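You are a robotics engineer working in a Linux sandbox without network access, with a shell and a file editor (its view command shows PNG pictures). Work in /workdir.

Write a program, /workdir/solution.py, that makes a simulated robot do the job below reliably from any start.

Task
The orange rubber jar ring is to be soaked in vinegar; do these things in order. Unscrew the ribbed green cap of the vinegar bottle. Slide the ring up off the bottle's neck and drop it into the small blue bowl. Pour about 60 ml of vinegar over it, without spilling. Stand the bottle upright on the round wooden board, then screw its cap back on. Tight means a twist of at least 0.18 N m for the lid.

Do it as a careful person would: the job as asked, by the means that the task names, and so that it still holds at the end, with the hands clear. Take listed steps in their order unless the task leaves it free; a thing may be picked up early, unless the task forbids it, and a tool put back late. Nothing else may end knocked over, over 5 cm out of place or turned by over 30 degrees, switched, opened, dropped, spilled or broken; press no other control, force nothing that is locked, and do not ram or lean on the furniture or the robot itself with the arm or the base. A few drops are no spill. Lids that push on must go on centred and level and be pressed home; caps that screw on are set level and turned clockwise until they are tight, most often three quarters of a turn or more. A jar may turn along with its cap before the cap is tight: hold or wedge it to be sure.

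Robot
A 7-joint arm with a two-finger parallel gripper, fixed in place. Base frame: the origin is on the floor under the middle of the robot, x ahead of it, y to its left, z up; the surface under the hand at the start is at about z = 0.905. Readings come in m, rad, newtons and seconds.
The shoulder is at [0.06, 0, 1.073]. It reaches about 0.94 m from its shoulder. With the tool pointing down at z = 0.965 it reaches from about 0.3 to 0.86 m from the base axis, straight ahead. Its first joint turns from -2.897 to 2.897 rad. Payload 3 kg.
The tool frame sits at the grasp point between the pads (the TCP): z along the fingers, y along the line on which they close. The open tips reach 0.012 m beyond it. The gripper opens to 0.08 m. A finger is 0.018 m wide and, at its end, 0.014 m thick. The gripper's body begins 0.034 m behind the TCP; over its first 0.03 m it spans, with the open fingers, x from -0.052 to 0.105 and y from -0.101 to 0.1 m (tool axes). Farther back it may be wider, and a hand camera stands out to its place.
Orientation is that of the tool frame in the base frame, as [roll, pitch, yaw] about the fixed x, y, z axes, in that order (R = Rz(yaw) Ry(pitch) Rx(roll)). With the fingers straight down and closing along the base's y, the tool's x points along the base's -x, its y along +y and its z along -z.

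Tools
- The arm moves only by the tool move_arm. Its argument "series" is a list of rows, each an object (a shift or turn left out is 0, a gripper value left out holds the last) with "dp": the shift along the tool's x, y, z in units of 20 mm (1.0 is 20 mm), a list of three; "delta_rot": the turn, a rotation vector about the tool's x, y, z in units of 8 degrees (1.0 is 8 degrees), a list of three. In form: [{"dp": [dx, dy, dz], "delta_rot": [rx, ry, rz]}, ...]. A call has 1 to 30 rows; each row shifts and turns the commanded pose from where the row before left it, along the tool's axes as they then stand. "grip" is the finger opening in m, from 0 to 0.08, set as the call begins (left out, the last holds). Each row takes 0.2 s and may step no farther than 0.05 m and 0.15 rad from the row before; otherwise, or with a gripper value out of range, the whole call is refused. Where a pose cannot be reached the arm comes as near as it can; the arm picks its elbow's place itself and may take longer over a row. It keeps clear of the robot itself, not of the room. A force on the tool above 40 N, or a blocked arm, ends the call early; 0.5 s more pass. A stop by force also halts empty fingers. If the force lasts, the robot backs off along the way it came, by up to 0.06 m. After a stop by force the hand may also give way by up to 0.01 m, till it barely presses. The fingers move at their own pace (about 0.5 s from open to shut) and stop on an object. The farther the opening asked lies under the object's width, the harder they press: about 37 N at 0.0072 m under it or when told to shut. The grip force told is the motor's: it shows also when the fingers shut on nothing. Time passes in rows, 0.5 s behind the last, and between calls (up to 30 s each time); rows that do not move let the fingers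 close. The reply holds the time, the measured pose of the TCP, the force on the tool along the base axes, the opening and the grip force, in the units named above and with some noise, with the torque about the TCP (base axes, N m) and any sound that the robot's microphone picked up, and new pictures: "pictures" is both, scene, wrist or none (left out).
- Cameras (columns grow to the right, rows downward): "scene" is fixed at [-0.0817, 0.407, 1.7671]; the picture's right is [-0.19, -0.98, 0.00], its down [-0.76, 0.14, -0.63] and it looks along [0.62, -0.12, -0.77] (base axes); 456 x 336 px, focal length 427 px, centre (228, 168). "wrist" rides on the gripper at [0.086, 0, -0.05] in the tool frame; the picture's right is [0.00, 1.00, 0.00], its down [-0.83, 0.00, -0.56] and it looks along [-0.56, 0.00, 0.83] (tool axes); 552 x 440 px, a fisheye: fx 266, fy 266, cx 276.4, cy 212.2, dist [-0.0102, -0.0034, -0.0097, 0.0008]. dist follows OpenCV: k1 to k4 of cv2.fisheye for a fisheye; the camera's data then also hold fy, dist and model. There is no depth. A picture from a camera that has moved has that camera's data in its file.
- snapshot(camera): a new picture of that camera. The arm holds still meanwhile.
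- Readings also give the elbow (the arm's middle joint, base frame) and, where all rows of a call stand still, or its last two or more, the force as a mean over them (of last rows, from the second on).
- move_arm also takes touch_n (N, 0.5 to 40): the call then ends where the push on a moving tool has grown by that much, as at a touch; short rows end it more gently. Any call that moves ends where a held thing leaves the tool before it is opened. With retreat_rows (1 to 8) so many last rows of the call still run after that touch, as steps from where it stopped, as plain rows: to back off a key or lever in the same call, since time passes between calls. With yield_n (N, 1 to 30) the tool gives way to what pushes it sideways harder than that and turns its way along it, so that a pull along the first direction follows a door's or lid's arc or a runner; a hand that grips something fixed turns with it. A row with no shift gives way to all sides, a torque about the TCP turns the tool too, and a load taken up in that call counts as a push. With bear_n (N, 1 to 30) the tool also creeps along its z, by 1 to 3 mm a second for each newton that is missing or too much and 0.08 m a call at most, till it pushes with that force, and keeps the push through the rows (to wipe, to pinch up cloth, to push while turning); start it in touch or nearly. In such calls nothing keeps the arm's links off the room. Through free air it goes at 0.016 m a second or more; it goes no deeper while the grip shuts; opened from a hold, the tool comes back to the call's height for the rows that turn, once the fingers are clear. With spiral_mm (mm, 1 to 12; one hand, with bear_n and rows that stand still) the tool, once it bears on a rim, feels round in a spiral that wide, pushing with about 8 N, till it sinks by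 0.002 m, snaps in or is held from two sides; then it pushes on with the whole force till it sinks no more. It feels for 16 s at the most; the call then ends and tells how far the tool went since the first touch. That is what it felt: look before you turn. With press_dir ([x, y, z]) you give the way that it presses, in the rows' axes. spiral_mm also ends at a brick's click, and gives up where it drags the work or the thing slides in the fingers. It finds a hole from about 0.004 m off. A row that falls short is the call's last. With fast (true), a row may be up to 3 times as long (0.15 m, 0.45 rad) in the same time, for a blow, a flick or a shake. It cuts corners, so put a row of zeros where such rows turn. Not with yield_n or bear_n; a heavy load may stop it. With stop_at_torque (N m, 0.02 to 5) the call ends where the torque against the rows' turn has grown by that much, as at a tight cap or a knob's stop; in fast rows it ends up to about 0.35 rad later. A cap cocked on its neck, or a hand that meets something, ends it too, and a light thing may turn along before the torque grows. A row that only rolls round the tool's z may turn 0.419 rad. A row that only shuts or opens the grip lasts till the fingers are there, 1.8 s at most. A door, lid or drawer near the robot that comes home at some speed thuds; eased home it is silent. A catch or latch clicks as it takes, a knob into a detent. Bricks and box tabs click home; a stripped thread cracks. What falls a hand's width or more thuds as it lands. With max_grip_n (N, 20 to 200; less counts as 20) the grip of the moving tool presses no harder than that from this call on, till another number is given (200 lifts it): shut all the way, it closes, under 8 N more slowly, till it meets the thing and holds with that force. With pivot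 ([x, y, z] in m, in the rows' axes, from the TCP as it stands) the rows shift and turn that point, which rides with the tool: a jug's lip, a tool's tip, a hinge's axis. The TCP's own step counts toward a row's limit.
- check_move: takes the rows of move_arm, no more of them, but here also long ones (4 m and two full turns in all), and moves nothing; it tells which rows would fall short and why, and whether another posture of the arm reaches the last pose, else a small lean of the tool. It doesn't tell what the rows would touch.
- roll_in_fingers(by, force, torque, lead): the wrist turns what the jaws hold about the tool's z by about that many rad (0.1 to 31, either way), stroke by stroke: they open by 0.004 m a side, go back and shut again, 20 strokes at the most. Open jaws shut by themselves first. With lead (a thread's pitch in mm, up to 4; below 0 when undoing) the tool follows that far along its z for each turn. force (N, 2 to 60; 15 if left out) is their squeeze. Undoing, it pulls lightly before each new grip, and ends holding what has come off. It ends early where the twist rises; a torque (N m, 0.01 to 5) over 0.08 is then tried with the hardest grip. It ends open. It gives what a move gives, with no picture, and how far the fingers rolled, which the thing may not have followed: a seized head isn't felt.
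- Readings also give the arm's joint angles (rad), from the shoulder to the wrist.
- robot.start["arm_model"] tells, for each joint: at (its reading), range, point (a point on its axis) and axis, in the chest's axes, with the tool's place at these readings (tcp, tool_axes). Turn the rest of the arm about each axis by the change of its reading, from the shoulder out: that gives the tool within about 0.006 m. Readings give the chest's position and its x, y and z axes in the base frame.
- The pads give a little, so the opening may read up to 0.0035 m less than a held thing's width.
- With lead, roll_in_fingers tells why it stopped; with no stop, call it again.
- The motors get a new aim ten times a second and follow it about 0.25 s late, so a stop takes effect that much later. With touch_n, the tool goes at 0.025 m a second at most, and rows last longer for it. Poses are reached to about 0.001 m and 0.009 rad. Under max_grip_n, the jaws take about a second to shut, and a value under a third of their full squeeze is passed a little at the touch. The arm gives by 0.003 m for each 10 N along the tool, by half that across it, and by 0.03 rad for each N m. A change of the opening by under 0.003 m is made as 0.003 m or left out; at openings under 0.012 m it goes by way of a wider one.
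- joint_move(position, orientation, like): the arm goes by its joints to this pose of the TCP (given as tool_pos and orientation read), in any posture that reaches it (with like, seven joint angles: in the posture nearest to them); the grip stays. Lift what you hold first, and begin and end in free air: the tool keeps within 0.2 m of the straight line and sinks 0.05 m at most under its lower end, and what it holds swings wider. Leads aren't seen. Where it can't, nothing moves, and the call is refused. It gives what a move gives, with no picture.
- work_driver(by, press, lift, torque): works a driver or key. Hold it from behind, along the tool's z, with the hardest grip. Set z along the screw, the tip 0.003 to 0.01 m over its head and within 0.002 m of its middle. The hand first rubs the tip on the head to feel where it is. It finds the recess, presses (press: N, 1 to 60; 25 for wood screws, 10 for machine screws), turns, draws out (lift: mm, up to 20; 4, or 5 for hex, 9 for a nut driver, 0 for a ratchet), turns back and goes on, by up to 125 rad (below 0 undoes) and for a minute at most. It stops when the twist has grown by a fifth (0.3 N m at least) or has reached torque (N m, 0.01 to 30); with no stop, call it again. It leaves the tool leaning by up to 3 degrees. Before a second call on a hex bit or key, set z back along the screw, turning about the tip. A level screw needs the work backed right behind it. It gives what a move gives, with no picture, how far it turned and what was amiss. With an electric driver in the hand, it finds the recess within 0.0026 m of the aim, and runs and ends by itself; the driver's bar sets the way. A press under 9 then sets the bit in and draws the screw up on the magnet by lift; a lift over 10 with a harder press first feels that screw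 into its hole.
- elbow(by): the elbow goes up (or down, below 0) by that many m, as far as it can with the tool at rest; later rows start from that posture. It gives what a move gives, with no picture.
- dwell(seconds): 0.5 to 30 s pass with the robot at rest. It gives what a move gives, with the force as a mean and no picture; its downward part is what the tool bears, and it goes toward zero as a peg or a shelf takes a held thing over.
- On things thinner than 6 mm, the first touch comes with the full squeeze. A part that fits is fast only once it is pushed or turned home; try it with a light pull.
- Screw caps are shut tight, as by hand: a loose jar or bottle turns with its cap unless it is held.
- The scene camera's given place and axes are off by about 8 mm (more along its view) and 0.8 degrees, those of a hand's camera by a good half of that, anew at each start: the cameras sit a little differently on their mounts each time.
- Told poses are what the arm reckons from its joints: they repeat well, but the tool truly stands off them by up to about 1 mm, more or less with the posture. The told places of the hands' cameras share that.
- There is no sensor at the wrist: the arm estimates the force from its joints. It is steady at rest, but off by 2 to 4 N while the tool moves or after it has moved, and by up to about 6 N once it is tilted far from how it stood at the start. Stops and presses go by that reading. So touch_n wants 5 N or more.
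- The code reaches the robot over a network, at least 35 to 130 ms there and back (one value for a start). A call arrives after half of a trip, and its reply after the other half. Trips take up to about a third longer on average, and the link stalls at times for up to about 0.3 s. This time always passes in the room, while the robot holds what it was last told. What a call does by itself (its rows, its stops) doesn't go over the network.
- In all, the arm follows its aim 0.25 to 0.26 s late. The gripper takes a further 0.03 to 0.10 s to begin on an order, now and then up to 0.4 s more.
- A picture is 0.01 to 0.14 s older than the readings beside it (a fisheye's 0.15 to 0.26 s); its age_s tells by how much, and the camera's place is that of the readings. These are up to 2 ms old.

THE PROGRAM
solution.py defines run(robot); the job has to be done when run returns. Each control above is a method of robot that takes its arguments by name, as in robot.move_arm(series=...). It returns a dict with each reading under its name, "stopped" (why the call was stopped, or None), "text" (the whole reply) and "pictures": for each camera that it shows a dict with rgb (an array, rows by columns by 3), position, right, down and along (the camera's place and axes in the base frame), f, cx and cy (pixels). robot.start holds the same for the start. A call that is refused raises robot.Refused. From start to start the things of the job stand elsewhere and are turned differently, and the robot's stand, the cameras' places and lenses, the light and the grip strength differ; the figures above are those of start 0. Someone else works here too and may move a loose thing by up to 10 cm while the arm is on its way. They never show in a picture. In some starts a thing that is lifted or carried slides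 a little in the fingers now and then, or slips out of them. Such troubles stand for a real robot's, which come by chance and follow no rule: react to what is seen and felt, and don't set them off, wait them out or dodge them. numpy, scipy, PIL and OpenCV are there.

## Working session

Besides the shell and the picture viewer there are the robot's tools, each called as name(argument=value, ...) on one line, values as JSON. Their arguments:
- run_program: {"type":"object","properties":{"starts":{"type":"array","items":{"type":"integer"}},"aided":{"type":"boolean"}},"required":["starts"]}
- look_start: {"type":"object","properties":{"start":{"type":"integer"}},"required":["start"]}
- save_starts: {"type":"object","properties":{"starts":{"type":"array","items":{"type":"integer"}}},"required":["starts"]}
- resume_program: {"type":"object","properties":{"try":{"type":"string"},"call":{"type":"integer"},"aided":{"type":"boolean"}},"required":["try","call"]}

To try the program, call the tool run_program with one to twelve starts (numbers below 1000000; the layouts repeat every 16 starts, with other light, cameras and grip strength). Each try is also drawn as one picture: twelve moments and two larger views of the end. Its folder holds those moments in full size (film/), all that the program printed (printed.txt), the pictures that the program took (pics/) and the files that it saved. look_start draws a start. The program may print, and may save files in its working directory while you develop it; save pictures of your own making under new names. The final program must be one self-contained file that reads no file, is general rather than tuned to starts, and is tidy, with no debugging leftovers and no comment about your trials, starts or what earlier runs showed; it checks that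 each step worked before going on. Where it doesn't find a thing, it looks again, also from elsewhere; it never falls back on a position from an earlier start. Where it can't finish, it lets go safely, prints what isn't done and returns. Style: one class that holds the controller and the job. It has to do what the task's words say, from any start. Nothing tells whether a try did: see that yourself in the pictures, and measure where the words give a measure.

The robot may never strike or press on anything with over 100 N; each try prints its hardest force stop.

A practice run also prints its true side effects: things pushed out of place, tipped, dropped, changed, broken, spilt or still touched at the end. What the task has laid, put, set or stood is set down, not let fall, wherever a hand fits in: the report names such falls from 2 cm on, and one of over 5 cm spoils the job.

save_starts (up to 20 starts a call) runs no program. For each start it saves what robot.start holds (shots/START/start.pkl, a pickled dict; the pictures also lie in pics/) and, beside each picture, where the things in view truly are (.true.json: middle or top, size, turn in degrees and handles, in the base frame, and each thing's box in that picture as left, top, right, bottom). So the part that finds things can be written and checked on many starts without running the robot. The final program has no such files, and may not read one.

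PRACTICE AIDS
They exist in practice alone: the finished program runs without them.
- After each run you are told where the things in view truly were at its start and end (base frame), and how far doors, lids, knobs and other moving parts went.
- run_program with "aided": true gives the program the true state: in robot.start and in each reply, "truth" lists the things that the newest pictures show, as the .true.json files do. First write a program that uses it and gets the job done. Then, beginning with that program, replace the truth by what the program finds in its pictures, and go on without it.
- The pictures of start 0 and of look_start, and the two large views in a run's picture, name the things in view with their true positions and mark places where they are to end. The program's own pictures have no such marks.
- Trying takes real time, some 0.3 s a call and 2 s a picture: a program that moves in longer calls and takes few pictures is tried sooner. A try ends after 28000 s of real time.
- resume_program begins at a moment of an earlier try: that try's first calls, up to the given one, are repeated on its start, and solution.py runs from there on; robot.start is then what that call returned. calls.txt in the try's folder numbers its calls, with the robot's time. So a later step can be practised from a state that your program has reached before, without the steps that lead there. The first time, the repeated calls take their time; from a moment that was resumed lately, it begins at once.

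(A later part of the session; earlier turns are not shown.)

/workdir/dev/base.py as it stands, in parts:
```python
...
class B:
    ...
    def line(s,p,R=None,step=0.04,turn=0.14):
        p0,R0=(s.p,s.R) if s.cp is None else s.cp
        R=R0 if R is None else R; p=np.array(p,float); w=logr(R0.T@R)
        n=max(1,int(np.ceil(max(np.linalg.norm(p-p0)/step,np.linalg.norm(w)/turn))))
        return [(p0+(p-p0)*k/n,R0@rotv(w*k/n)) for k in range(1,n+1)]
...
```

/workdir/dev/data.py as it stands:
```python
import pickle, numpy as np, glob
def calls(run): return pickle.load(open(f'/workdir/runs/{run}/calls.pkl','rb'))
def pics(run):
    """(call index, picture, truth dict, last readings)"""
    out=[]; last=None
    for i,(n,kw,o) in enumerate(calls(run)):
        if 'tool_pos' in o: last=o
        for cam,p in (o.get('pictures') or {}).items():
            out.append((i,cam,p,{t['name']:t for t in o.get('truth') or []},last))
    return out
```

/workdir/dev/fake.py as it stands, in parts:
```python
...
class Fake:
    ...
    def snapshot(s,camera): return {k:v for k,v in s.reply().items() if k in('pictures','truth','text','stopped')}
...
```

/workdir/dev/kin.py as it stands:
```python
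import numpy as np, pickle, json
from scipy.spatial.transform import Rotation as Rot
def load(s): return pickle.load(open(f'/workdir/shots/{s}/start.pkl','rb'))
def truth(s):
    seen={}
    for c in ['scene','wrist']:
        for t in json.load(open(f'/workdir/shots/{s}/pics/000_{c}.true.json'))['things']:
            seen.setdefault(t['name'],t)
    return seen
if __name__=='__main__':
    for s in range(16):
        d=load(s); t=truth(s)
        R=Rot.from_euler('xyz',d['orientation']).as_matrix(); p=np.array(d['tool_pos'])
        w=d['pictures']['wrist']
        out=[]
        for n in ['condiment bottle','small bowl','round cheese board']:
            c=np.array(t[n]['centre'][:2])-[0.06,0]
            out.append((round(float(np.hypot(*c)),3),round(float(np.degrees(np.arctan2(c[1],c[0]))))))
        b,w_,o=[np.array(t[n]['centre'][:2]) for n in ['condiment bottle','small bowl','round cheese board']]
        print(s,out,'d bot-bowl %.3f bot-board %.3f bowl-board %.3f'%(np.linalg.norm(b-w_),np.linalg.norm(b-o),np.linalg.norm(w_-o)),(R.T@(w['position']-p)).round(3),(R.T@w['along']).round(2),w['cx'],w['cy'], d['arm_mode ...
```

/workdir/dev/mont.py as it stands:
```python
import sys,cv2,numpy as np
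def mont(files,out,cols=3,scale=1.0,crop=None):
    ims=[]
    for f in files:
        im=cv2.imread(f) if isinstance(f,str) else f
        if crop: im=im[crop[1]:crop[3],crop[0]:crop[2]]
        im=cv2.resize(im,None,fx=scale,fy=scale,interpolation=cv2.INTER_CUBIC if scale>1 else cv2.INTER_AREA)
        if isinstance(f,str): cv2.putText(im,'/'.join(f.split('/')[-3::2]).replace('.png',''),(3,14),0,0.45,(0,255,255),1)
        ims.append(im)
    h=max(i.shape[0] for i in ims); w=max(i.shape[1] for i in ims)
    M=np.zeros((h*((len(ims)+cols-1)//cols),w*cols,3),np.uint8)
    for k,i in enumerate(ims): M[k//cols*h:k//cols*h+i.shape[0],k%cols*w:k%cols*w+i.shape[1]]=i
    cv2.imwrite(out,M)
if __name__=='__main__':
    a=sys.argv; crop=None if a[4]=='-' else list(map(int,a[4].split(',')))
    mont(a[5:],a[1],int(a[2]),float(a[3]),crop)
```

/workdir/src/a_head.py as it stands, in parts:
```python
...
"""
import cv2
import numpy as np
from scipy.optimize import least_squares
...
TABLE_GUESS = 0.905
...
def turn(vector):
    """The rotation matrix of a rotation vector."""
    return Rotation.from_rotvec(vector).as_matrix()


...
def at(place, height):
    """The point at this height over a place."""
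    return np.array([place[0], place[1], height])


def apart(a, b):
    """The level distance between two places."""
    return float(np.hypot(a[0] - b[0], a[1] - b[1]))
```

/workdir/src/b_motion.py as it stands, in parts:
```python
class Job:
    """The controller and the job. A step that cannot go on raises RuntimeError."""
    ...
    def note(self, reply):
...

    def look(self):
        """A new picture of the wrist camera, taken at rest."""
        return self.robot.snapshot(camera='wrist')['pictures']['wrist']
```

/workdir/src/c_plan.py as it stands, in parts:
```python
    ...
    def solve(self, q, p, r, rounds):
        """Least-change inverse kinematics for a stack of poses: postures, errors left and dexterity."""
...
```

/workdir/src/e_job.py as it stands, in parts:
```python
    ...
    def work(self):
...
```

View /tmp/a.png

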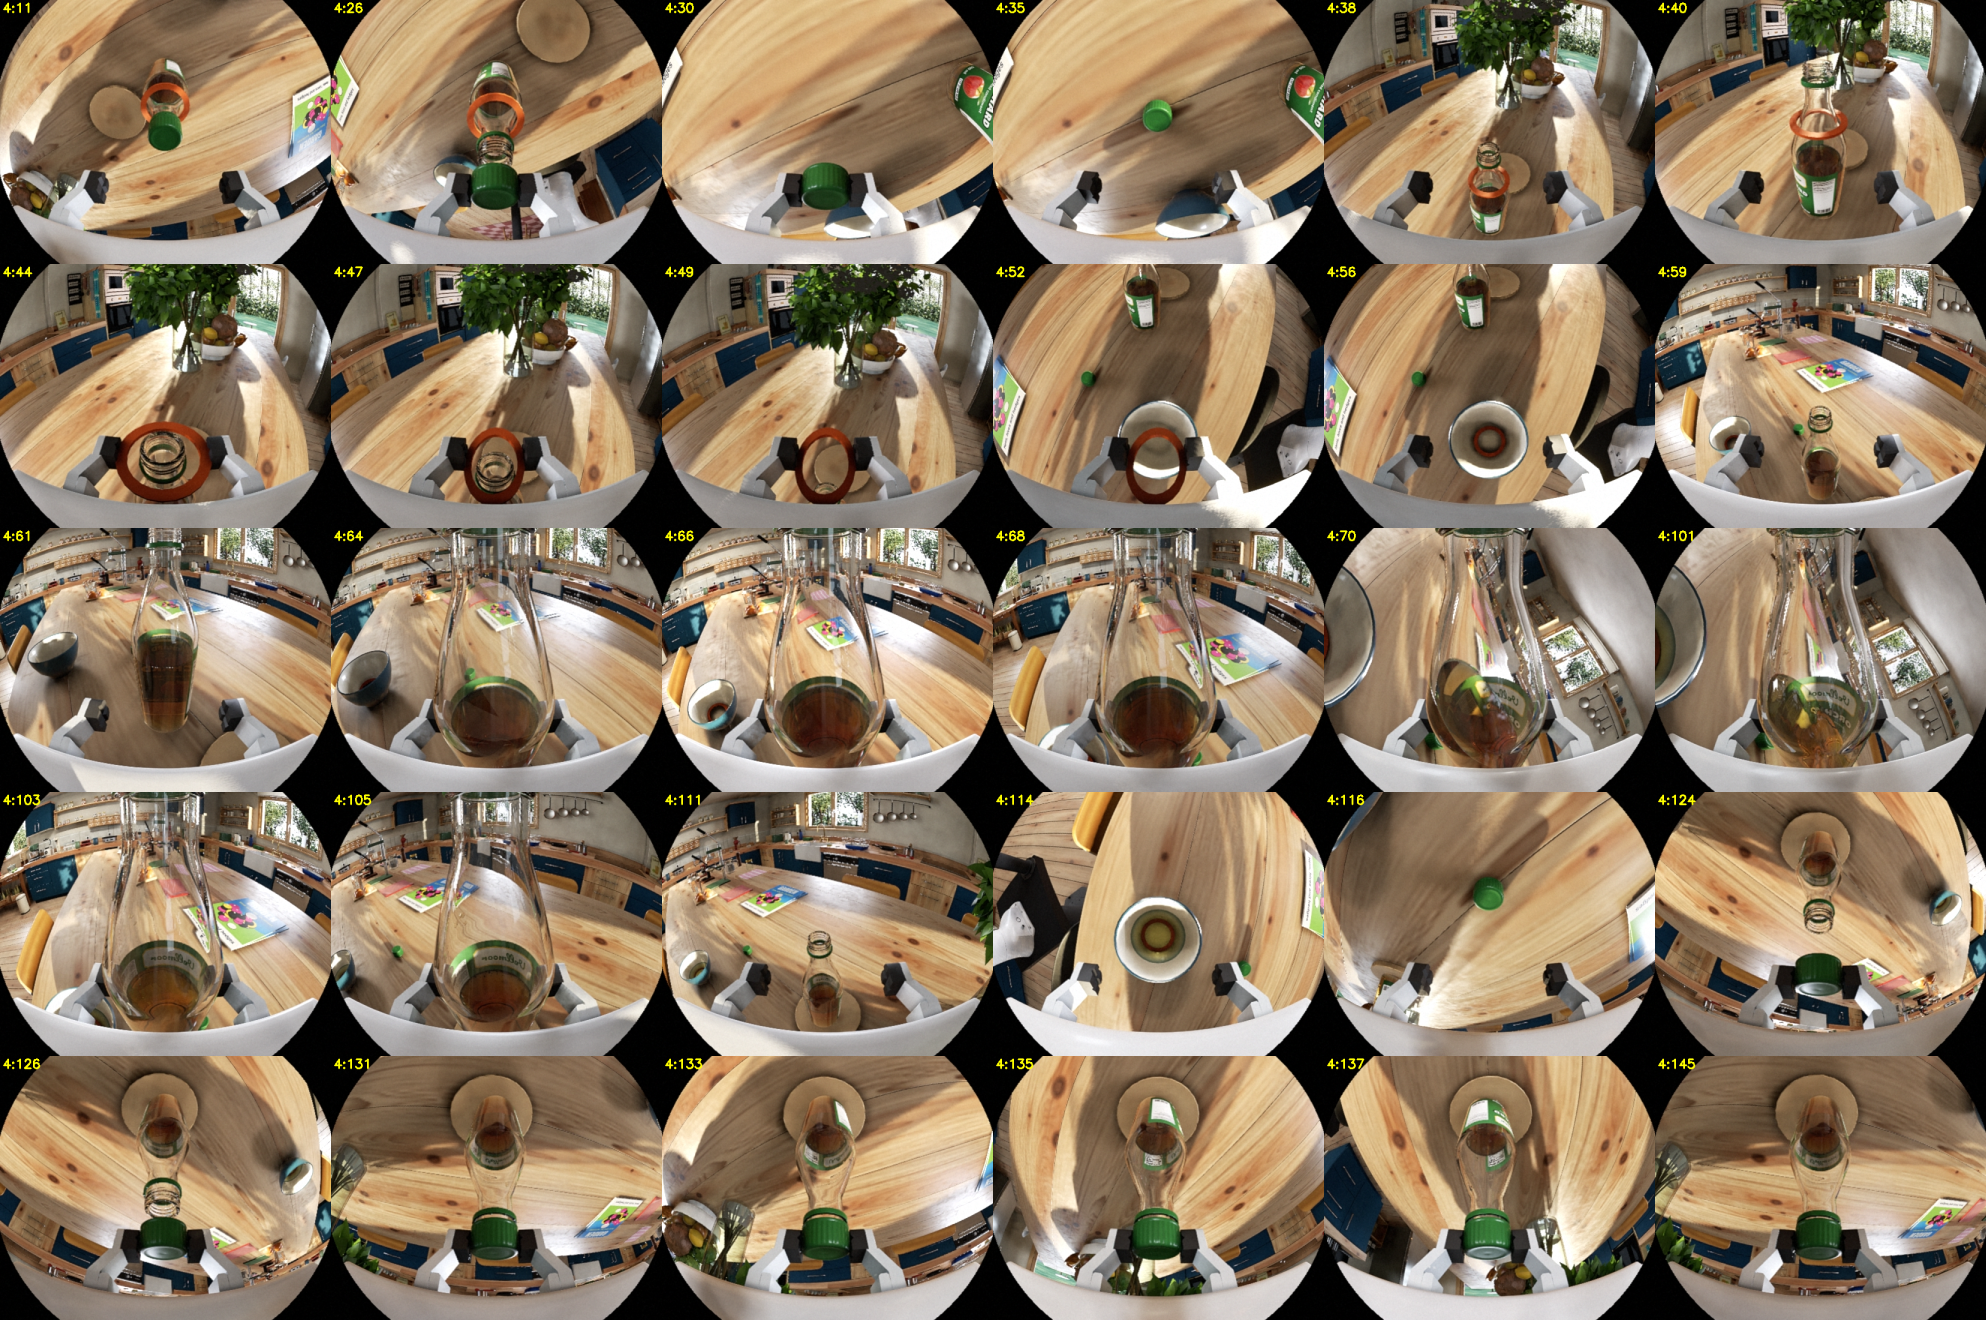

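```bash
cd /workdir && cat > src/d1_camera.py <<'E'

    # ------------------------------------------------------------------ cameras

    def look(self):
        """A new picture of the wrist camera, taken at rest."""
        return self.tagged(self.robot.snapshot(camera='wrist')['pictures']['wrist'])

    def tagged(self, picture):
        """A wrist picture together with the hand's state, which tells what the hand hides in it."""
        return dict(picture, hand=(self.p, self.r, self.width))

    def eye(self, picture, mount=None):
        """Where a picture's camera stands, and its axes as rows."""
        place, axes = np.array(picture['position']), np.array([picture['right'], picture['down'], picture['along']])
        if 'hand' not in picture:
            return place, axes
        mount = self.mount if mount is None else mount
        return place + mount[:3] @ axes, turn(mount[3:6]) @ axes

    def pixels(self, picture, points):
        """Where points show in a picture, and whether they are in view and not behind the hand."""
        place, axes = self.eye(picture)
        x, y, z = np.moveaxis((points - place) @ axes.T, -1, 0)
        if picture.get('model') == 'fisheye':
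            off = np.hypot(x, y) + 1e-12
            angle = np.arctan2(off, z)
            scale = angle * np.polyval([*picture['dist'][::-1], 1], angle ** 2) / off
            seen = angle < 1.02
        else:
            scale, seen = 1 / np.maximum(z, 1e-3), z > 0
        u, v = picture['cx'] + picture['f'] * scale * x, picture['cy'] + picture.get('fy', picture['f']) * scale * y
        rows, columns = picture['rgb'].shape[:2]
        seen &= (u > 1) & (u < columns - 2) & (v > 1) & (v < rows - 2)
        if 'hand' in picture:
            p, r, width = picture['hand']
            origin, ray = (place - p) @ r, (points - place) @ r
            share = -origin[0] / np.minimum(ray[..., 0], -1e-6)
            side, ahead = np.abs(origin[1] + share * ray[..., 1]) - width / 2, origin[2] + share * ray[..., 2]
            seen &= ~((share < 1.1) & ((ahead < -0.022) | ((ahead < 0.022) & (side > -0.006) & (side < 0.036))))
        return u.astype(np.float32), v.astype(np.float32), seen

    def sample(self, picture, points, image=None):
        """The colours (or the values of an image made from the picture) at a grid of points, and which are seen."""
        u, v, seen = self.pixels(picture, points)
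        image = picture['rgb'].astype(np.float32) if image is None else image
        return cv2.remap(image, u, v, cv2.INTER_LINEAR, borderMode=cv2.BORDER_REPLICATE), seen

    def grain(self, picture, grid):
        """The fine pattern of what lies on a level grid, and where it is seen steeply enough."""
        grey, seen = self.sample(picture, grid, np.log(picture['rgb'].mean(2, dtype=np.float32) + 10))
        ray = grid - self.eye(picture)[0]
        seen &= np.hypot(ray[..., 0], ray[..., 1]) < -1.3 * ray[..., 2]
        fine = blur(grey, 1.0) - blur(grey, 4.0)
        return fine / np.sqrt(blur(fine ** 2, 8.0) + 0.006 ** 2), seen

    def matches(self, pictures, middle, reach):
        """Patches of the table that two of the pictures share: their indices, the two places and the sharpness."""
        cell, half = 0.0016, 14
        grid = level_grid(at(middle, self.table), 0.36, cell)
        slack = int(reach / cell) + 1
        grains = [self.grain(picture, grid) for picture in pictures]
        inner = [cv2.erode(seen.astype(np.uint8), np.ones((2 * half + 3,) * 2), borderValue=0) for _, seen in grains]
        stations = range(half + slack, len(grid) - half - slack, 22)
        found = []
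        for a, b in itertools.combinations(range(len(pictures)), 2):
            for i, j in itertools.product(stations, stations):
                if not (inner[a][i, j] and inner[b][i, j]):
                    continue
                patch = grains[a][0][i - half:i + half + 1, j - half:j + half + 1]
                wide = half + slack
                fit = cv2.matchTemplate(grains[b][0][i - wide:i + wide + 1, j - wide:j + wide + 1], patch,
                                        cv2.TM_CCOEFF_NORMED)
                row, column = np.unravel_index(fit.argmax(), fit.shape)
                if fit[row, column] < 0.7 or not (0 < row < 2 * slack and 0 < column < 2 * slack):
                    continue
                n = fit[row - 1:row + 2, column - 1:column + 2].astype(float)
                skew = (n[0, 2] + n[2, 0] - n[0, 0] - n[2, 2]) / 4
                bend = np.array([[2 * n[1, 1] - n[0, 1] - n[2, 1], skew], [skew, 2 * n[1, 1] - n[1, 0] - n[1, 2]]])
                bend += 1e-3 * np.eye(2)
                if np.linalg.eigvalsh(bend)[0] > 1e-3:
                    rest = np.linalg.solve(bend, [n[2, 1] - n[0, 1], n[1, 2] - n[1, 0]]) / 2
                    shift = (np.array([row, column]) - slack + np.clip(rest, -1, 1)) * cell
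                    found.append((a, b, grid[i, j], grid[i, j] + [*shift, 0], np.linalg.cholesky(bend / 0.2)))
        return found

    def calibrate(self, pictures, middle):
        """Finds how the wrist camera sits, and the table's height, by making the table's grain agree between views.

        Gives the places where it agrees: these are bare table.
        """
        for reach, scales in ((0.035, (0.006, 0.002)), (0.006, (0.001, 0.0004))):
            found = self.matches(pictures, middle, reach)
            if len(found) < 40:
                return None
            a, b, first, second, sharpness = (np.array(column) for column in zip(*found))
            places, axes = (np.array(column) for column in zip(*map(self.eye, pictures)))
            sights = [(k, np.einsum('nij,nj->ni', axes[k], point - places[k])) for k, point in ((a, first), (b, second))]

            def misfit(x):
                places, axes = (np.array(column) for column in zip(*(self.eye(each, x) for each in pictures)))
                hits = []
                for k, sight in sights:
                    ray = np.einsum('nij,ni->nj', axes[k], sight)
                    hits.append(places[k, :2] + ray[:, :2] * ((x[6] - places[k, 2]) / ray[:, 2])[:, None])
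                return np.einsum('nij,ni->nj', sharpness, hits[0] - hits[1])

            x = np.append(self.mount, self.table)
            usual, spread = np.append(np.zeros(6), TABLE_GUESS), np.array([0.008] * 3 + [0.012] * 3 + [0.004])
            for scale in scales:
                x = least_squares(lambda x: np.append(misfit(x), scale * 0.5 * (x - usual) / spread), x, loss='cauchy',
                                  f_scale=scale, x_scale=spread).x
            self.mount, self.table = x[:6], x[6]
        agree = np.linalg.norm(misfit(x), axis=1) < 0.0007
        self.debug = (len(found), agree.sum(), np.median(np.linalg.norm(misfit(x), axis=1)))
        return first[agree] if agree.sum() >= 30 else None
E
python3 - <<'E'
import re
s=open('/workdir/src/a_head.py').read()
s=s.replace("import cv2\n","import itertools\n\nimport cv2\n",1)
s=s.replace('''def apart(a, b):''','''def level_grid(middle, reach, cell):
    """A square of points round middle, x growing with the rows and y with the columns."""
    steps = np.arange(-round(reach / cell), round(reach / cell) + 1) * cell
    return middle + np.stack(np.meshgrid(steps, steps, [0.0], indexing='ij'), -1)[:, :, 0]


def blur(image, sigma):
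    return cv2.GaussianBlur(image, (0, 0), sigma)


def apart(a, b):''')
open('/workdir/src/a_head.py','w').write(s)
s=open('/workdir/src/b_motion.py').read()
s=s[:s.index("\n    def look(self):")]
open('/workdir/src/b_motion.py','w').write(s)
E
cat > dev/vis.py <<'E'
"""Loads the sources for offline vision work."""
import sys,glob; sys.path.insert(0,'/workdir/dev')
from data import *
from mont import mont
import kin
src=''.join(open(f).read() for f in ['/workdir/src/a_head.py','/workdir/src/b_motion.py','/workdir/src/c_plan.py']+sorted(glob.glob('/workdir/src/d[0-9]_*.py')))
exec(compile(src,'src','exec'),globals())
open('/tmp/src.py','w').write(src)
np.set_printoptions(precision=4,suppress=True,linewidth=200)
class R0:
    def __init__(s,start): s.start=start
def job(run):
    C=calls(run); j=Job(R0(C[0][2])); out=[]
    for i,cam,p,t,last in pics(run):
        j.note(last)
        out.append((i,cam,j.tagged(p) if cam=='wrist' else p,t))
    return j,out
E
cat > dev/t_cal.py <<'E'
from vis import *
import time
for s in (1,3,4,7,10,12):
    j,P=job(f'014_start{s}')
    W=[p for i,c,p,t in P if c=='wrist']
    mid=W[1]['hand'][0]
    for sel in ([0,1,2,3,4],[1,2,3,4],[0,1,2,3,4,5,7,8,9]):
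        j.mount=np.zeros(6); j.table=0.905; t0=time.time()
        r=j.calibrate([W[k] for k in sel],mid)
        print(s,len(sel),(j.mount[:3]*1000).round(1),np.degrees(j.mount[3:]).round(2),round(j.table,4),j.debug,round(time.time()-t0,1))
E
cd dev && OMP_NUM_THREADS=1 python3 t_cal.py
```

```text
1 5 [  3.5   5.4 -19. ] [-0.47  0.25  0.43] 0.9209 (1189, np.int64(591), np.float64(0.0007045175668574982)) 1.1
1 4 [ 0.1 69.  51.6] [-0.04  0.05  0.02] 1.3318 (1189, np.int64(591), np.float64(0.0007045175668574982)) 0.4
1 9 [ 2.8 -2.3 -6.5] [-0.54  0.14  0.47] 0.9062 (2142, np.int64(1033), np.float64(0.000717987696664657)) 1.8
3 5 [ 2.9 -3.5 15. ] [0.38 0.23 0.09] 0.9056 (1195, np.int64(519), np.float64(0.0007844023957695619)) 0.9
3 4 [ 0.4 95.6 11.4] [-0.04 -0.11 -0.06] 1.3776 (1195, np.int64(519), np.float64(0.0007844023957695619)) 0.4
3 9 [ 2.3 -2.3 14.8] [ 0.29  0.18 -0.01] 0.9072 (3509, np.int64(1485), np.float64(0.0007908669628767947)) 2.1
4 5 [  1.4 -45.1  68.2] [-0.28  0.03 -0.4 ] 0.8195 (1363, np.int64(521), np.float64(0.0008766011003939614)) 0.9
4 4 [ -0.1  18.3 124.4] [-0.06 -1.79 -0.18] 1.238 (1363, np.int64(521), np.float64(0.0008766011003939614)) 0.4
4 9 [ 1.4  2.  -4.6] [-0.09 -0.05 -0.28] 0.9063 (2354, np.int64(702), np.float64(0.000998796301786879)) 1.6
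7 5 [-1.5 -0.3  4.9] [-0.33  0.43  0.12] 0.9028 (1285, np.int64(424), np.float64(0.00099798297780311)) 0.9
7 4 [  0.2  -1.5 155. ] [ 0.05 -0.22 -0.07] 1.2076 (1285, np.int64(424), np.float64(0.00099798297780311)) 0.3
7 9 [-2.2  0.2  4.2] [-0.32  0.42 -0.04] 0.9043 (2330, np.int64(861), np.float64(0.0009034558508763104)) 1.7
10 5 [4.7 2.4 2.7] [ 0.44 -0.49  0.14] 0.9079 (1347, np.int64(321), np.float64(0.0013622903307538368)) 0.9
10 4 [ 0.5 80.7 35.2] [ 0.08 -0.15 -0.07] 1.3546 (1347, np.int64(321), np.float64(0.0013622903307538368)) 0.4
10 9 [ 3.2  3.  -0.1] [ 0.57 -0.64  0.12] 0.9105 (2283, np.int64(420), np.float64(0.0014291011326022943)) 1.6
12 5 [ 2.  -2.5 -1.7] [ 0.36  0.19 -0.06] 0.9049 (899, np.int64(327), np.float64(0.0008862339970932771)) 0.8
12 4 [ -0.6  34.3 102.4] [-0.02  0.02  0.01] 1.2702 (899, np.int64(327), np.float64(0.0008862339970932771)) 0.3
12 9 [ 0.9 -2.1 -1.4] [ 0.31  0.07 -0.06] 0.9051 (1655, np.int64(550), np.float64(0.0009322450381112063)) 1.6
```

```bash
cd /workdir/dev && cat > t_cal2.py <<'E'
from vis import *
import time
def rays(pic,uv,intr):
    f=pic['f']*(1+intr[0]); cx=pic['cx']+intr[1]; cy=pic['cy']+intr[2]; k=np.array(pic['dist'],float).copy(); k[0]+=intr[3]; fy=pic['fy']*(1+intr[0]+intr[4])
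    x=(uv[:,0]-cx)/f; y=(uv[:,1]-cy)/fy; d=np.hypot(x,y)+1e-12; t=d.copy()
    for _ in range(6): t=d/np.polyval([*k[::-1],1],t*t)
    return np.stack([np.sin(t)*x/d,np.sin(t)*y/d,np.cos(t)],1)
for s in (1,3,4,7,10,12):
    j,P=job(f'014_start{s}')
    W=[p for i,c,p,t in P if c=='wrist']
    mid=W[1]['hand'][0]
    pcs=[W[k] for k in [0,1,2,3,4,5,7,8,9]]
    j.calibrate(pcs,mid); j.table=0.905
    F=j.matches(pcs,mid,0.008)
    a,b,p1,p2,sh=(np.array(c) for c in zip(*F))
    uv1=np.zeros((len(a),2)); uv2=uv1.copy()
    for k,pc in enumerate(pcs):
        for idx,p,uv in((a,p1,uv1),(b,p2,uv2)):
            m=idx==k
            if m.any(): uv[m]=np.stack(j.pixels(pc,p[m])[:2],1)
    def mis(x):
        pl,ax=(np.array(c) for c in zip(*(j.eye(e,x) for e in pcs)))
        H=[]
        for k,uv in((a,uv1),(b,uv2)):
            r=np.einsum('nij,ni->nj',ax[k],rays(pcs[0],uv,x[7:]))
            H.append(pl[k,:2]+r[:,:2]*((x[6]-pl[k,2])/r[:,2])[:,None])
        return np.einsum('nij,ni->nj',sh,H[0]-H[1])*(0.43/(pl[1,2]-x[6]))
    for free in ([0,1,2,3,4,5],[0,1,2,3,4,5,6],[0,1,2,3,4,5,6,7],[0,1,2,3,4,5,6,7,8,9],list(range(12))):
        x0=np.r_[j.mount,0.905,np.zeros(5)]
        def f(y):
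            x=x0.copy(); x[free]=y; return mis(x).ravel()
        x=x0.copy(); x[free]=least_squares(f,x0[free],loss='cauchy',f_scale=0.0005,x_scale=np.array([.01]*8+[3,3,.01,.01])[free]).x
        e=np.linalg.norm(mis(x),axis=1)
        print(s,(x[:3]*1000).round(1),np.degrees(x[3:6]).round(2),x[6:].round(4),len(e),(np.percentile(e,[25,50,75])*1000).round(2))
E
OMP_NUM_THREADS=1 python3 t_cal2.py
```

```text
1 [ 2.8 -2.9 -5.7] [-0.54  0.15  0.48] [0.905 0.    0.    0.    0.    0.   ] 2273 [0.42 0.74 1.19]
1 [ 2.7 -2.3 -6.5] [-0.54  0.14  0.47] [0.9063 0.     0.     0.     0.     0.    ] 2273 [0.42 0.72 1.17]
1 [ 2.7 -2.3 -6.8] [-0.54  0.14  0.47] [0.9063 0.0004 0.     0.     0.     0.    ] 2273 [0.42 0.72 1.17]
1 [ 2.6 -1.8 -6.7] [-0.31  0.13  0.45] [ 0.9062  0.0002 -0.0029  1.3072  0.      0.    ] 2273 [0.39 0.7  1.15]
1 [ 2.6 -1.8 -6.6] [-0.32  0.13  0.45] [ 0.9062  0.0003 -0.014   1.244  -0.0001 -0.0001] 2273 [0.39 0.7  1.15]
3 [ 2.4 -3.  15.9] [0.28 0.22 0.01] [0.905 0.    0.    0.    0.    0.   ] 3656 [0.54 0.89 1.43]
3 [ 2.3 -2.4 14.8] [ 0.3   0.18 -0.01] [0.9072 0.     0.     0.     0.     0.    ] 3656 [0.48 0.82 1.35]
3 [ 2.3 -2.4 14.4] [ 0.3   0.18 -0.01] [0.9071 0.0008 0.     0.     0.     0.    ] 3656 [0.48 0.82 1.35]
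3 [ 2.6 -2.8 14.7] [ 0.36 -0.22 -0.03] [0.9068 0.0004 2.015  0.1367 0.     0.    ] 3656 [0.47 0.8  1.33]
3 [ 2.6 -3.1 13.5] [ 0.41 -0.22 -0.04] [ 0.9069  0.003   2.0094  0.1742 -0.0015  0.0004] 3656 [0.47 0.8  1.31]
4 [ 1.3  1.3 -3.8] [-0.07 -0.09 -0.23] [0.905 0.    0.    0.    0.    0.   ] 2594 [0.66 1.06 1.6 ]
4 [ 1.3  1.9 -4.5] [-0.09 -0.07 -0.26] [0.9061 0.     0.     0.     0.     0.    ] 2594 [0.66 1.05 1.59]
4 [ 1.4  1.9 -3.8] [-0.08 -0.06 -0.25] [ 0.9061 -0.0015  0.      0.      0.      0.    ] 2594 [0.66 1.05 1.59]
4 [ 2.1  1.4 -4. ] [-0.38 -0.26 -0.26] [ 0.9061 -0.0009  1.222  -1.5536  0.      0.    ] 2594 [0.63 1.02 1.55]
4 [ 1.8  1.6 -5.5] [ 0.01 -0.13 -0.28] [ 0.9067  0.0006  0.5605  0.2808 -0.0022  0.0036] 2594 [0.61 0.97 1.51]
7 [-2.1  0.8  4.2] [-0.37  0.47 -0.11] [0.905 0.    0.    0.    0.    0.   ] 2471 [0.56 0.96 1.72]
7 [-2.2  0.1  4.1] [-0.32  0.42 -0.05] [0.9043 0.     0.     0.     0.     0.    ] 2471 [0.52 0.94 1.66]
7 [-2.2  0.2  3.8] [-0.32  0.43 -0.05] [0.9043 0.0006 0.     0.     0.     0.    ] 2471 [0.52 0.95 1.66]
7 [-2.6  0.2  3.9] [-0.3   0.92 -0.02] [ 0.9043  0.0005 -2.4144  0.1058  0.      0.    ] 2471 [0.52 0.93 1.62]
7 [-2.1  0.3  4.3] [-0.69  1.15 -0.04] [ 0.9044  0.0035 -3.1141 -1.6231 -0.0021 -0.0036] 2471 [0.55 0.93 1.5 ]
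10 [1.1 4.9 4.5] [ 0.07 -0.84  0.06] [0.905 0.    0.    0.    0.    0.   ] 2529 [1.06 1.74 2.75]
10 [3.  3.8 0.3] [ 0.46 -0.66  0.12] [0.9103 0.     0.     0.     0.     0.    ] 2529 [0.92 1.51 2.48]
10 [ 2.6  3.9 -1.1] [ 0.46 -0.71  0.11] [0.9104 0.0026 0.     0.     0.     0.    ] 2529 [0.89 1.51 2.52]
10 [3.1 5.9 1.2] [ 1.29 -1.   -0.12] [ 0.9089 -0.0011  1.8569  5.0668  0.      0.    ] 2529 [0.8  1.38 2.2 ]
10 [ 3.1  5.2 -0.3] [ 1.3  -0.83 -0.09] [ 0.9098  0.0028  1.0606  4.6115 -0.0047 -0.0002] 2529 [0.77 1.33 2.15]
12 [ 0.9 -1.9 -1.2] [ 0.29  0.05 -0.05] [0.905 0.    0.    0.    0.    0.   ] 1797 [0.64 1.03 1.63]
12 [ 0.8 -2.  -1.1] [ 0.28  0.05 -0.05] [0.9048 0.     0.     0.     0.     0.    ] 1797 [0.64 1.03 1.62]
12 [ 0.8 -2.  -1.9] [ 0.28  0.05 -0.04] [0.9048 0.0021 0.     0.     0.     0.    ] 1797 [0.63 1.03 1.62]
12 [ 0.7 -1.  -1.7] [ 0.62  0.22 -0.02] [ 0.9049  0.002  -0.8663  2.0897  0.      0.    ] 1797 [0.62 0.99 1.6 ]
12 [ 0.7 -0.9 -0.4] [ 0.28  0.05 -0.03] [ 0.9043  0.0036 -0.1144  0.7248 -0.0008 -0.004 ] 1797 [0.56 0.93 1.53]
```

```bash
cd /workdir/dev && cat > t_cal3.py <<'E'
from vis import *
exec(open('t_cal2.py').read().split("for s in (1")[0])
for s in (1,4,10):
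    j,P=job(f'014_start{s}')
    W=[p for i,c,p,t in P if c=='wrist']
    mid=W[1]['hand'][0]
    pcs=[W[k] for k in [0,1,2,3,4,5,7,8,9]]
    j.calibrate(pcs,mid); j.table=0.905
    F=j.matches(pcs,mid,0.008)
    a,b,p1,p2,sh=(np.array(c) for c in zip(*F))
    uv1=np.zeros((len(a),2)); uv2=uv1.copy()
    for k,pc in enumerate(pcs):
        for idx,p,uv in((a,p1,uv1),(b,p2,uv2)):
            m=idx==k
            if m.any(): uv[m]=np.stack(j.pixels(pc,p[m])[:2],1)
    n=len(pcs)
    def mis(x):
        pl,ax=(np.array(c) for c in zip(*(j.eye(e,x[:6]) for e in pcs)))
        d=x[6:].reshape(n,6)
        pl=pl+d[:,:3]; ax=ax@turn(d[:,3:]).transpose(0,2,1)
        H=[]
        for k,uv in((a,uv1),(b,uv2)):
            r=np.einsum('nij,ni->nj',ax[k],rays(pcs[0],uv,np.zeros(5)))
            H.append(pl[k,:2]+r[:,:2]*((0.905-pl[k,2])/r[:,2])[:,None])
        return np.einsum('nij,ni->nj',sh,H[0]-H[1])
    x0=np.r_[j.mount,np.zeros(6*n)]
    sp=np.tile([.001]*3+[.004]*3,n)
    x=least_squares(lambda x:np.r_[mis(x).ravel(),0.0002*x[6:]/sp],x0,loss='soft_l1',f_scale=0.0005,x_scale=0.01,max_nfev=25).x
    e=np.linalg.norm(mis(x),axis=1)
    print(s,(x[:3]*1000).round(1),np.degrees(x[3:6]).round(2),len(e),(np.percentile(e,[25,50,75])*1000).round(2))
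    for k in range(n):
        d=x[6:].reshape(n,6)[k]; m=(a==k)|(b==k)
        print('   ',k,(d[:3]*1000).round(1),np.degrees(d[3:]).round(2),m.sum(),(np.median(e[m])*1000).round(2) if m.any() else '',pcs[k]['age_s'])
    if s==10:
        ims=[]
        for (A,B) in ((1,2),(2,3),(3,4),(0,1),(1,3),(0,2)):
            im=np.ascontiguousarray(j.sample(pcs[A],level_grid(at(mid,0.905),0.36,0.0016))[0][:,:,::-1].astype(np.uint8))
            r=np.linalg.solve(sh.transpose(0,2,1),mis(x)[...,None])[...,0]
            for k in np.flatnonzero((a==A)&(b==B)):
                c=(p1[k,:2]-mid[:2]+0.36)/0.0016; d=mis(x)[k]*10/0.0016
                cv2.line(im,(int(c[1]),int(c[0])),(int(c[1]+d[1]),int(c[0]+d[0])),(255,0,0),1); cv2.circle(im,(int(c[1]),int(c[0])),1,(0,0,255))
            ims.append(im)
        mont(ims,'/tmp/a.png',3,1.3)
E
OMP_NUM_THREADS=1 python3 t_cal3.py
```

```text
1 [  -5.4 -160.6  381.7] [-0.56  0.14  0.3 ] 2273 [0.02 0.03 0.06]
    0 [ 95.6 125.2 -70.9] [-0.08 -0.09  0.01] 731 0.03 0.221
    1 [ 0.4  0.1 -3. ] [-0.02  0.01  0.04] 746 0.03 0.211
    2 [-3.7 -1.8 -3. ] [-0.09 -0.04 -0.  ] 789 0.03 0.214
    3 [-4.4 -9.4 -2.9] [ 0.07  0.08 -0.07] 558 0.03 0.218
    4 [  1.6 -10.2  -3.3] [0.08 0.03 0.05] 622 0.04 0.188
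    5 [-76.6 -90.3  80.5] [0.11 0.19 0.03] 597 0.03 0.198
    6 [ 33.8  35.9 257.7] [-0.    0.    0.03] 219 0.03 0.198
    7 [ 35.   35.6 258.2] [ 0.   -0.03  0.05] 186 0.03 0.203
    8 [-338.6    1.3 -255.9] [ 0.16  0.01 -0.16] 98 0.04 0.195
4 [   2.3 -157.4  376.4] [-0.18 -0.23  0.09] 2594 [0.02 0.04 0.07]
    0 [ 41.6 250.8 -62.1] [-0.06  0.   -0.1 ] 775 0.04 0.155
    1 [-2.4 -2.3 -4.4] [-0.06  0.19 -0.04] 878 0.03 0.177
    2 [ 1.   1.2 -4.4] [-0.06  0.09  0.11] 825 0.04 0.155
    3 [ 0.   2.1 -5.3] [ 0.09 -0.01 -0.01] 677 0.04 0.176
    4 [-2.1  1.8 -5.5] [-0.11  0.13  0.25] 791 0.04 0.173
    5 [-67.2 -42.2  77.4] [-0.09  0.09 -0.13] 729 0.03 0.157
    6 [  30.9 -184.3  253.2] [-0.07  0.   -0.01] 209 0.03 0.161
    7 [  31.  -184.2  253.2] [-0.13 -0.05 -0.03] 207 0.03 0.155
    8 [-329.1   38.7 -252.8] [0.05 0.14 0.06] 97 0.08 0.181
10 [ 43.  -45.5 256.1] [ 0.4  -0.63  0.45] 2529 [0.06 0.11 0.19]
    0 [ -10.7  200.7 -158.5] [-0.21  0.15  0.17] 722 0.11 0.241
    1 [  23.   -55.5 -111.8] [-0.11  0.2   0.23] 860 0.12 0.23
    2 [  87.2  -59.6 -111.6] [-0.51  0.26 -0.49] 803 0.11 0.237
    3 [ 112.1   -0.6 -111.9] [-0.47  0.02 -0.07] 712 0.1 0.243
    4 [  65.2   42.5 -111.6] [-0.3  -0.26 -0.73] 740 0.12 0.239
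    5 [-132.6 -145.6  -75.8] [-0.4   0.21  0.19] 446 0.12 0.241
    6 [ -1.4 103.3  76.7] [-0.07 -0.17  0.15] 399 0.09 0.237
    7 [ -1.4 103.7  76.5] [ 0.04 -0.13  0.28] 359 0.08 0.234
    8 [-176.9 -168.2 -182.1] [-0.39  2.73  0.18] 17 0.22 0.231
```

View /tmp/a.png

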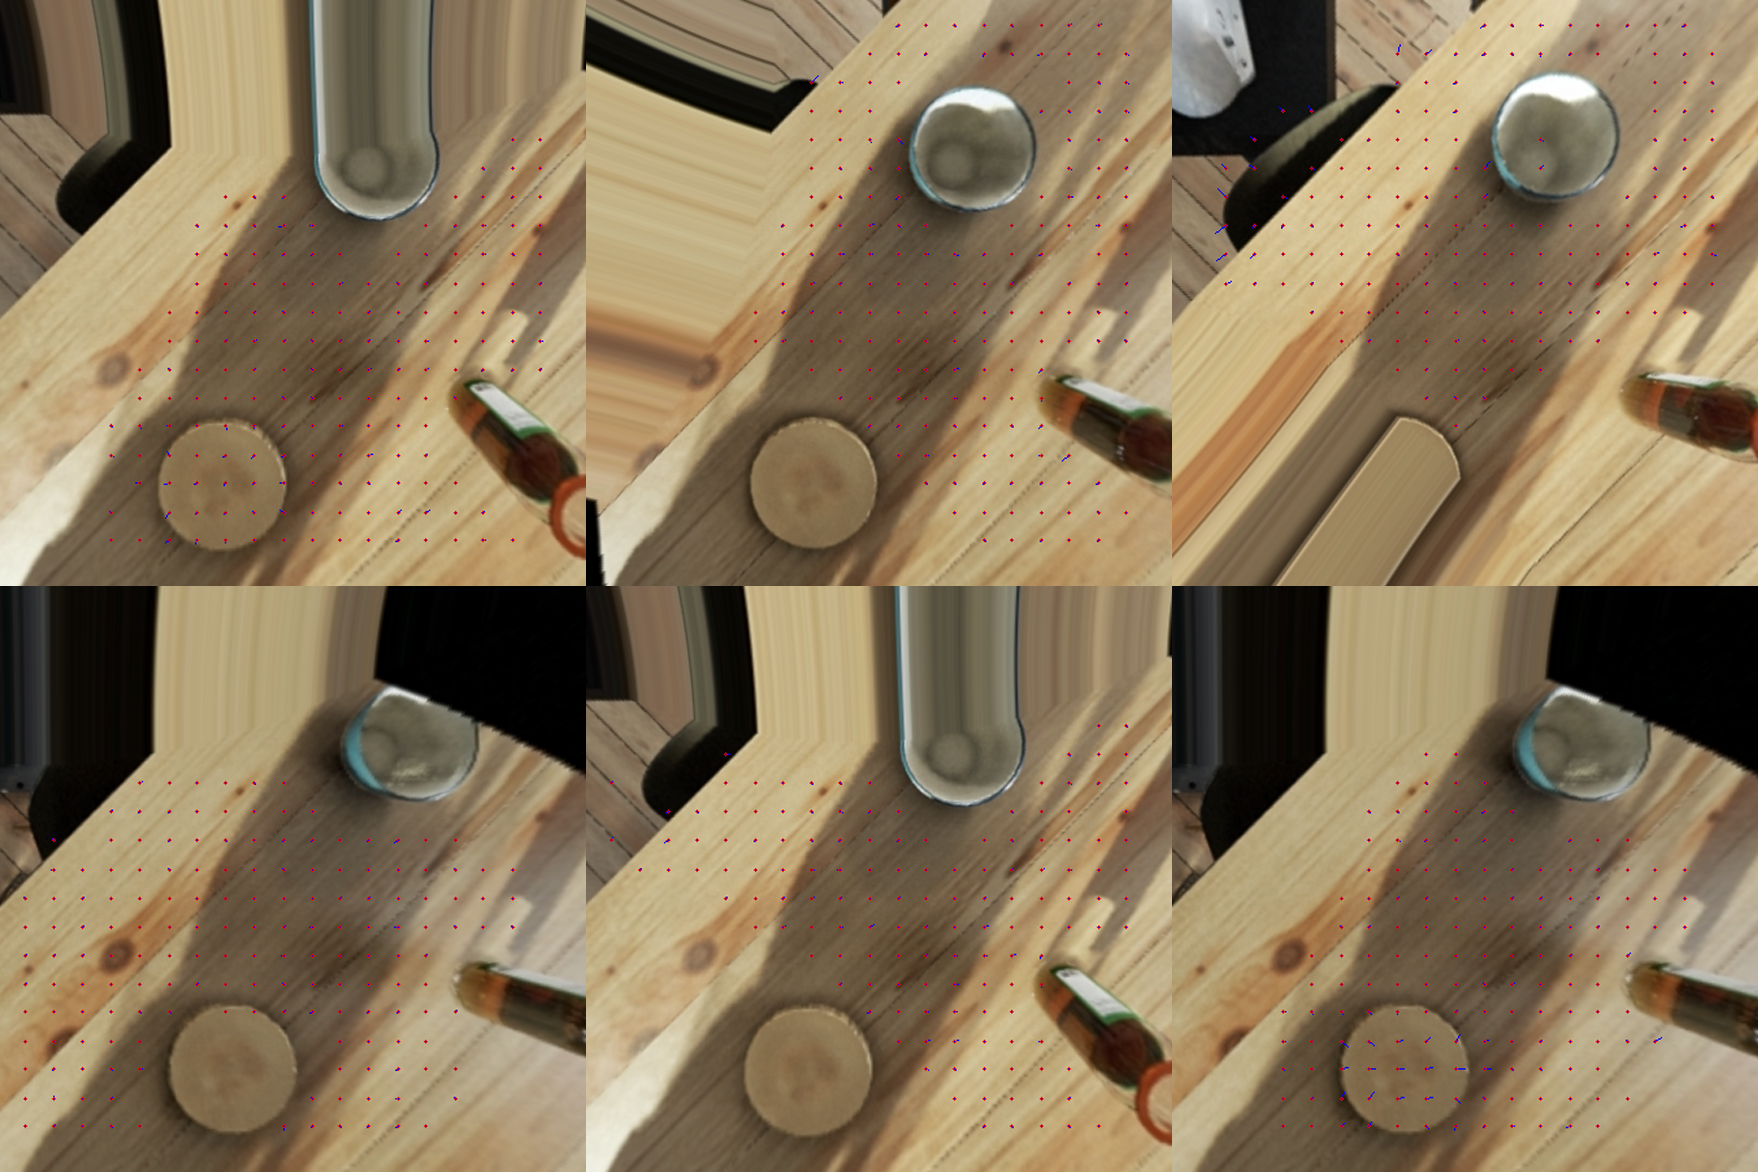

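```bash
cd /workdir/dev && cat > t_cal3.py <<'E'
from vis import *
def hit(pl,ray,z): return pl+ray*((z-pl[:,2])/ray[:,2])[:,None]
for s in (1,4,10):
    j,P=job(f'014_start{s}')
    W=[p for i,c,p,t in P if c=='wrist']
    mid=W[1]['hand'][0]
    pcs=[W[k] for k in [0,1,2,3,4,5,7,8,9]]
    j.calibrate(pcs,mid); j.table=0.905
    F=j.matches(pcs,mid,0.008)
    a,b,p1,p2,sh=(np.array(c) for c in zip(*F))
    n=len(pcs)
    pl0,ax0=(np.array(c) for c in zip(*map(j.eye,pcs)))
    sight=np.einsum('nij,nj->ni',ax0[a],p1-pl0[a])
    def mis(x):
        pl,ax=(np.array(c) for c in zip(*(j.eye(e,x[:6]) for e in pcs)))
        d=x[6:].reshape(n,6)
        pl=pl+d[:,:3]; ax=ax@turn(d[:,3:]).transpose(0,2,1)
        H=hit(pl[a],np.einsum('nij,ni->nj',ax[a],sight),0.905)
        s2=np.einsum('nij,nj->ni',ax[b],H-pl[b])
        H2=hit(pl0[b],np.einsum('nij,ni->nj',ax0[b],s2),0.905)
        return np.einsum('nij,ni->nj',sh,(H2-p2)[:,:2])
    x0=np.r_[j.mount,np.zeros(6*n)]
    sp=np.tile([.001]*3+[.004]*3,n)
    x=least_squares(lambda x:np.r_[mis(x).ravel(),0.0004*x[6:]/sp],x0,loss='soft_l1',f_scale=0.0005,x_scale=0.01,max_nfev=25).x
    e=np.linalg.norm(mis(x),axis=1)
    print(s,(x[:3]*1000).round(1),np.degrees(x[3:6]).round(2),len(e),(np.percentile(e,[25,50,75])*1000).round(2))
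    for k in range(n):
        d=x[6:].reshape(n,6)[k]; m=(a==k)|(b==k)
        print('   ',k,(d[:3]*1000).round(1),np.degrees(d[3:]).round(2),m.sum(),(np.median(e[m])*1000).round(2) if m.any() else '',pcs[k]['age_s'])
    if s==10:
        ims=[]
        for (A,B) in ((1,2),(2,3),(3,4),(0,1),(1,3),(0,2)):
            im=np.ascontiguousarray(j.sample(pcs[A],level_grid(at(mid,0.905),0.36,0.0016))[0][:,:,::-1].astype(np.uint8))
            M=mis(x)
            for k in np.flatnonzero((a==A)&(b==B)):
                c=(p1[k,:2]-mid[:2]+0.36)/0.0016; d=M[k]*10/0.0016
                cv2.line(im,(int(c[1]),int(c[0])),(int(c[1]+d[1]),int(c[0]+d[0])),(255,0,0),1); cv2.circle(im,(int(c[1]),int(c[0])),1,(0,0,255))
            ims.append(im)
        mont(ims,'/tmp/a.png',3,1.3)
E
OMP_NUM_THREADS=1 python3 t_cal3.py
```

```text
1 [ 2.6 -2.3 -5.7] [-0.54  0.07  0.32] 2273 [0.33 0.59 1.04]
    0 [-0.8 -0.3 -1.1] [0.07 0.01 0.1 ] 731 0.66 0.221
    1 [-0.3  0.1  0.2] [0.11 0.14 0.07] 746 0.58 0.211
    2 [-0.2 -0.1  0.3] [0.08 0.   0.04] 789 0.59 0.214
    3 [ 0.4 -1.4 -0.3] [ 0.34  0.   -0.12] 558 0.52 0.218
    4 [0.4 0.  0.8] [ 0.42  0.13 -0.05] 622 0.7 0.188
    5 [0.6 0.1 1.1] [ 0.17  0.26 -0.01] 597 0.52 0.198
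    6 [-0.2  1.7 -1. ] [-0.    0.03  0.09] 219 0.52 0.198
    7 [-0.1  1.5  0.5] [ 0.08 -0.07  0.14] 186 0.59 0.203
    8 [ 0.1 -1.2 -0.4] [ 0.49 -0.03 -0.18] 98 0.76 0.195
4 [ 1.7  1.3 -2.1] [-0.13 -0.11 -0.12] 2594 [0.31 0.55 1.05]
    0 [0.2 0.6 0.5] [-0.11 -0.08 -0.16] 775 0.61 0.155
    1 [0.5 0.2 0.3] [-0.09  0.   -0.1 ] 878 0.51 0.177
    2 [ 0.3 -0.3  0.6] [-0.11 -0.02  0.1 ] 825 0.57 0.155
    3 [ 0.1 -1.1 -0.1] [-0.01 -0.19 -0.  ] 677 0.54 0.176
    4 [ 0.3  0.3 -1. ] [-0.12  0.01  0.24] 791 0.64 0.173
    5 [-0.2 -0.3  0. ] [-0.11  0.   -0.15] 729 0.47 0.157
    6 [-0.2 -0.6 -0.3] [-0.11 -0.01  0.  ] 209 0.48 0.161
    7 [-1.2 -0.2 -0.4] [-0.22 -0.2   0.03] 207 0.52 0.155
    8 [0.  1.7 0.4] [-0.    0.29 -0.03] 97 1.13 0.181
10 [3.8 3.5 5.6] [ 0.22 -0.51  0.18] 2529 [0.29 0.53 0.95]
    0 [-0.5  0.3  1.5] [-0.21 -0.13  0.15] 722 0.53 0.241
    1 [-1.  -0.2 -0.2] [-0.11 -0.06  0.21] 860 0.57 0.23
    2 [-0.6 -0.2  0.6] [-0.25  0.09 -0.5 ] 803 0.58 0.237
    3 [ 0.1  0.4 -0.1] [-0.28  0.07 -0.08] 712 0.49 0.243
    4 [ 0.8 -0.2  0.6] [-0.28 -0.12 -0.77] 740 0.56 0.239
    5 [-0.2  0.5 -2.4] [-0.48  0.35  0.11] 446 0.58 0.241
    6 [ 0.6 -0.4 -0.1] [-0.1  -0.1   0.12] 399 0.42 0.237
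    7 [ 0.4  0.1 -0.6] [ 0.01 -0.06  0.27] 359 0.4 0.234
    8 [ 0.2 -0.3 -2.4] [ 0.12  0.04 -0.  ] 17 0.65 0.231
```

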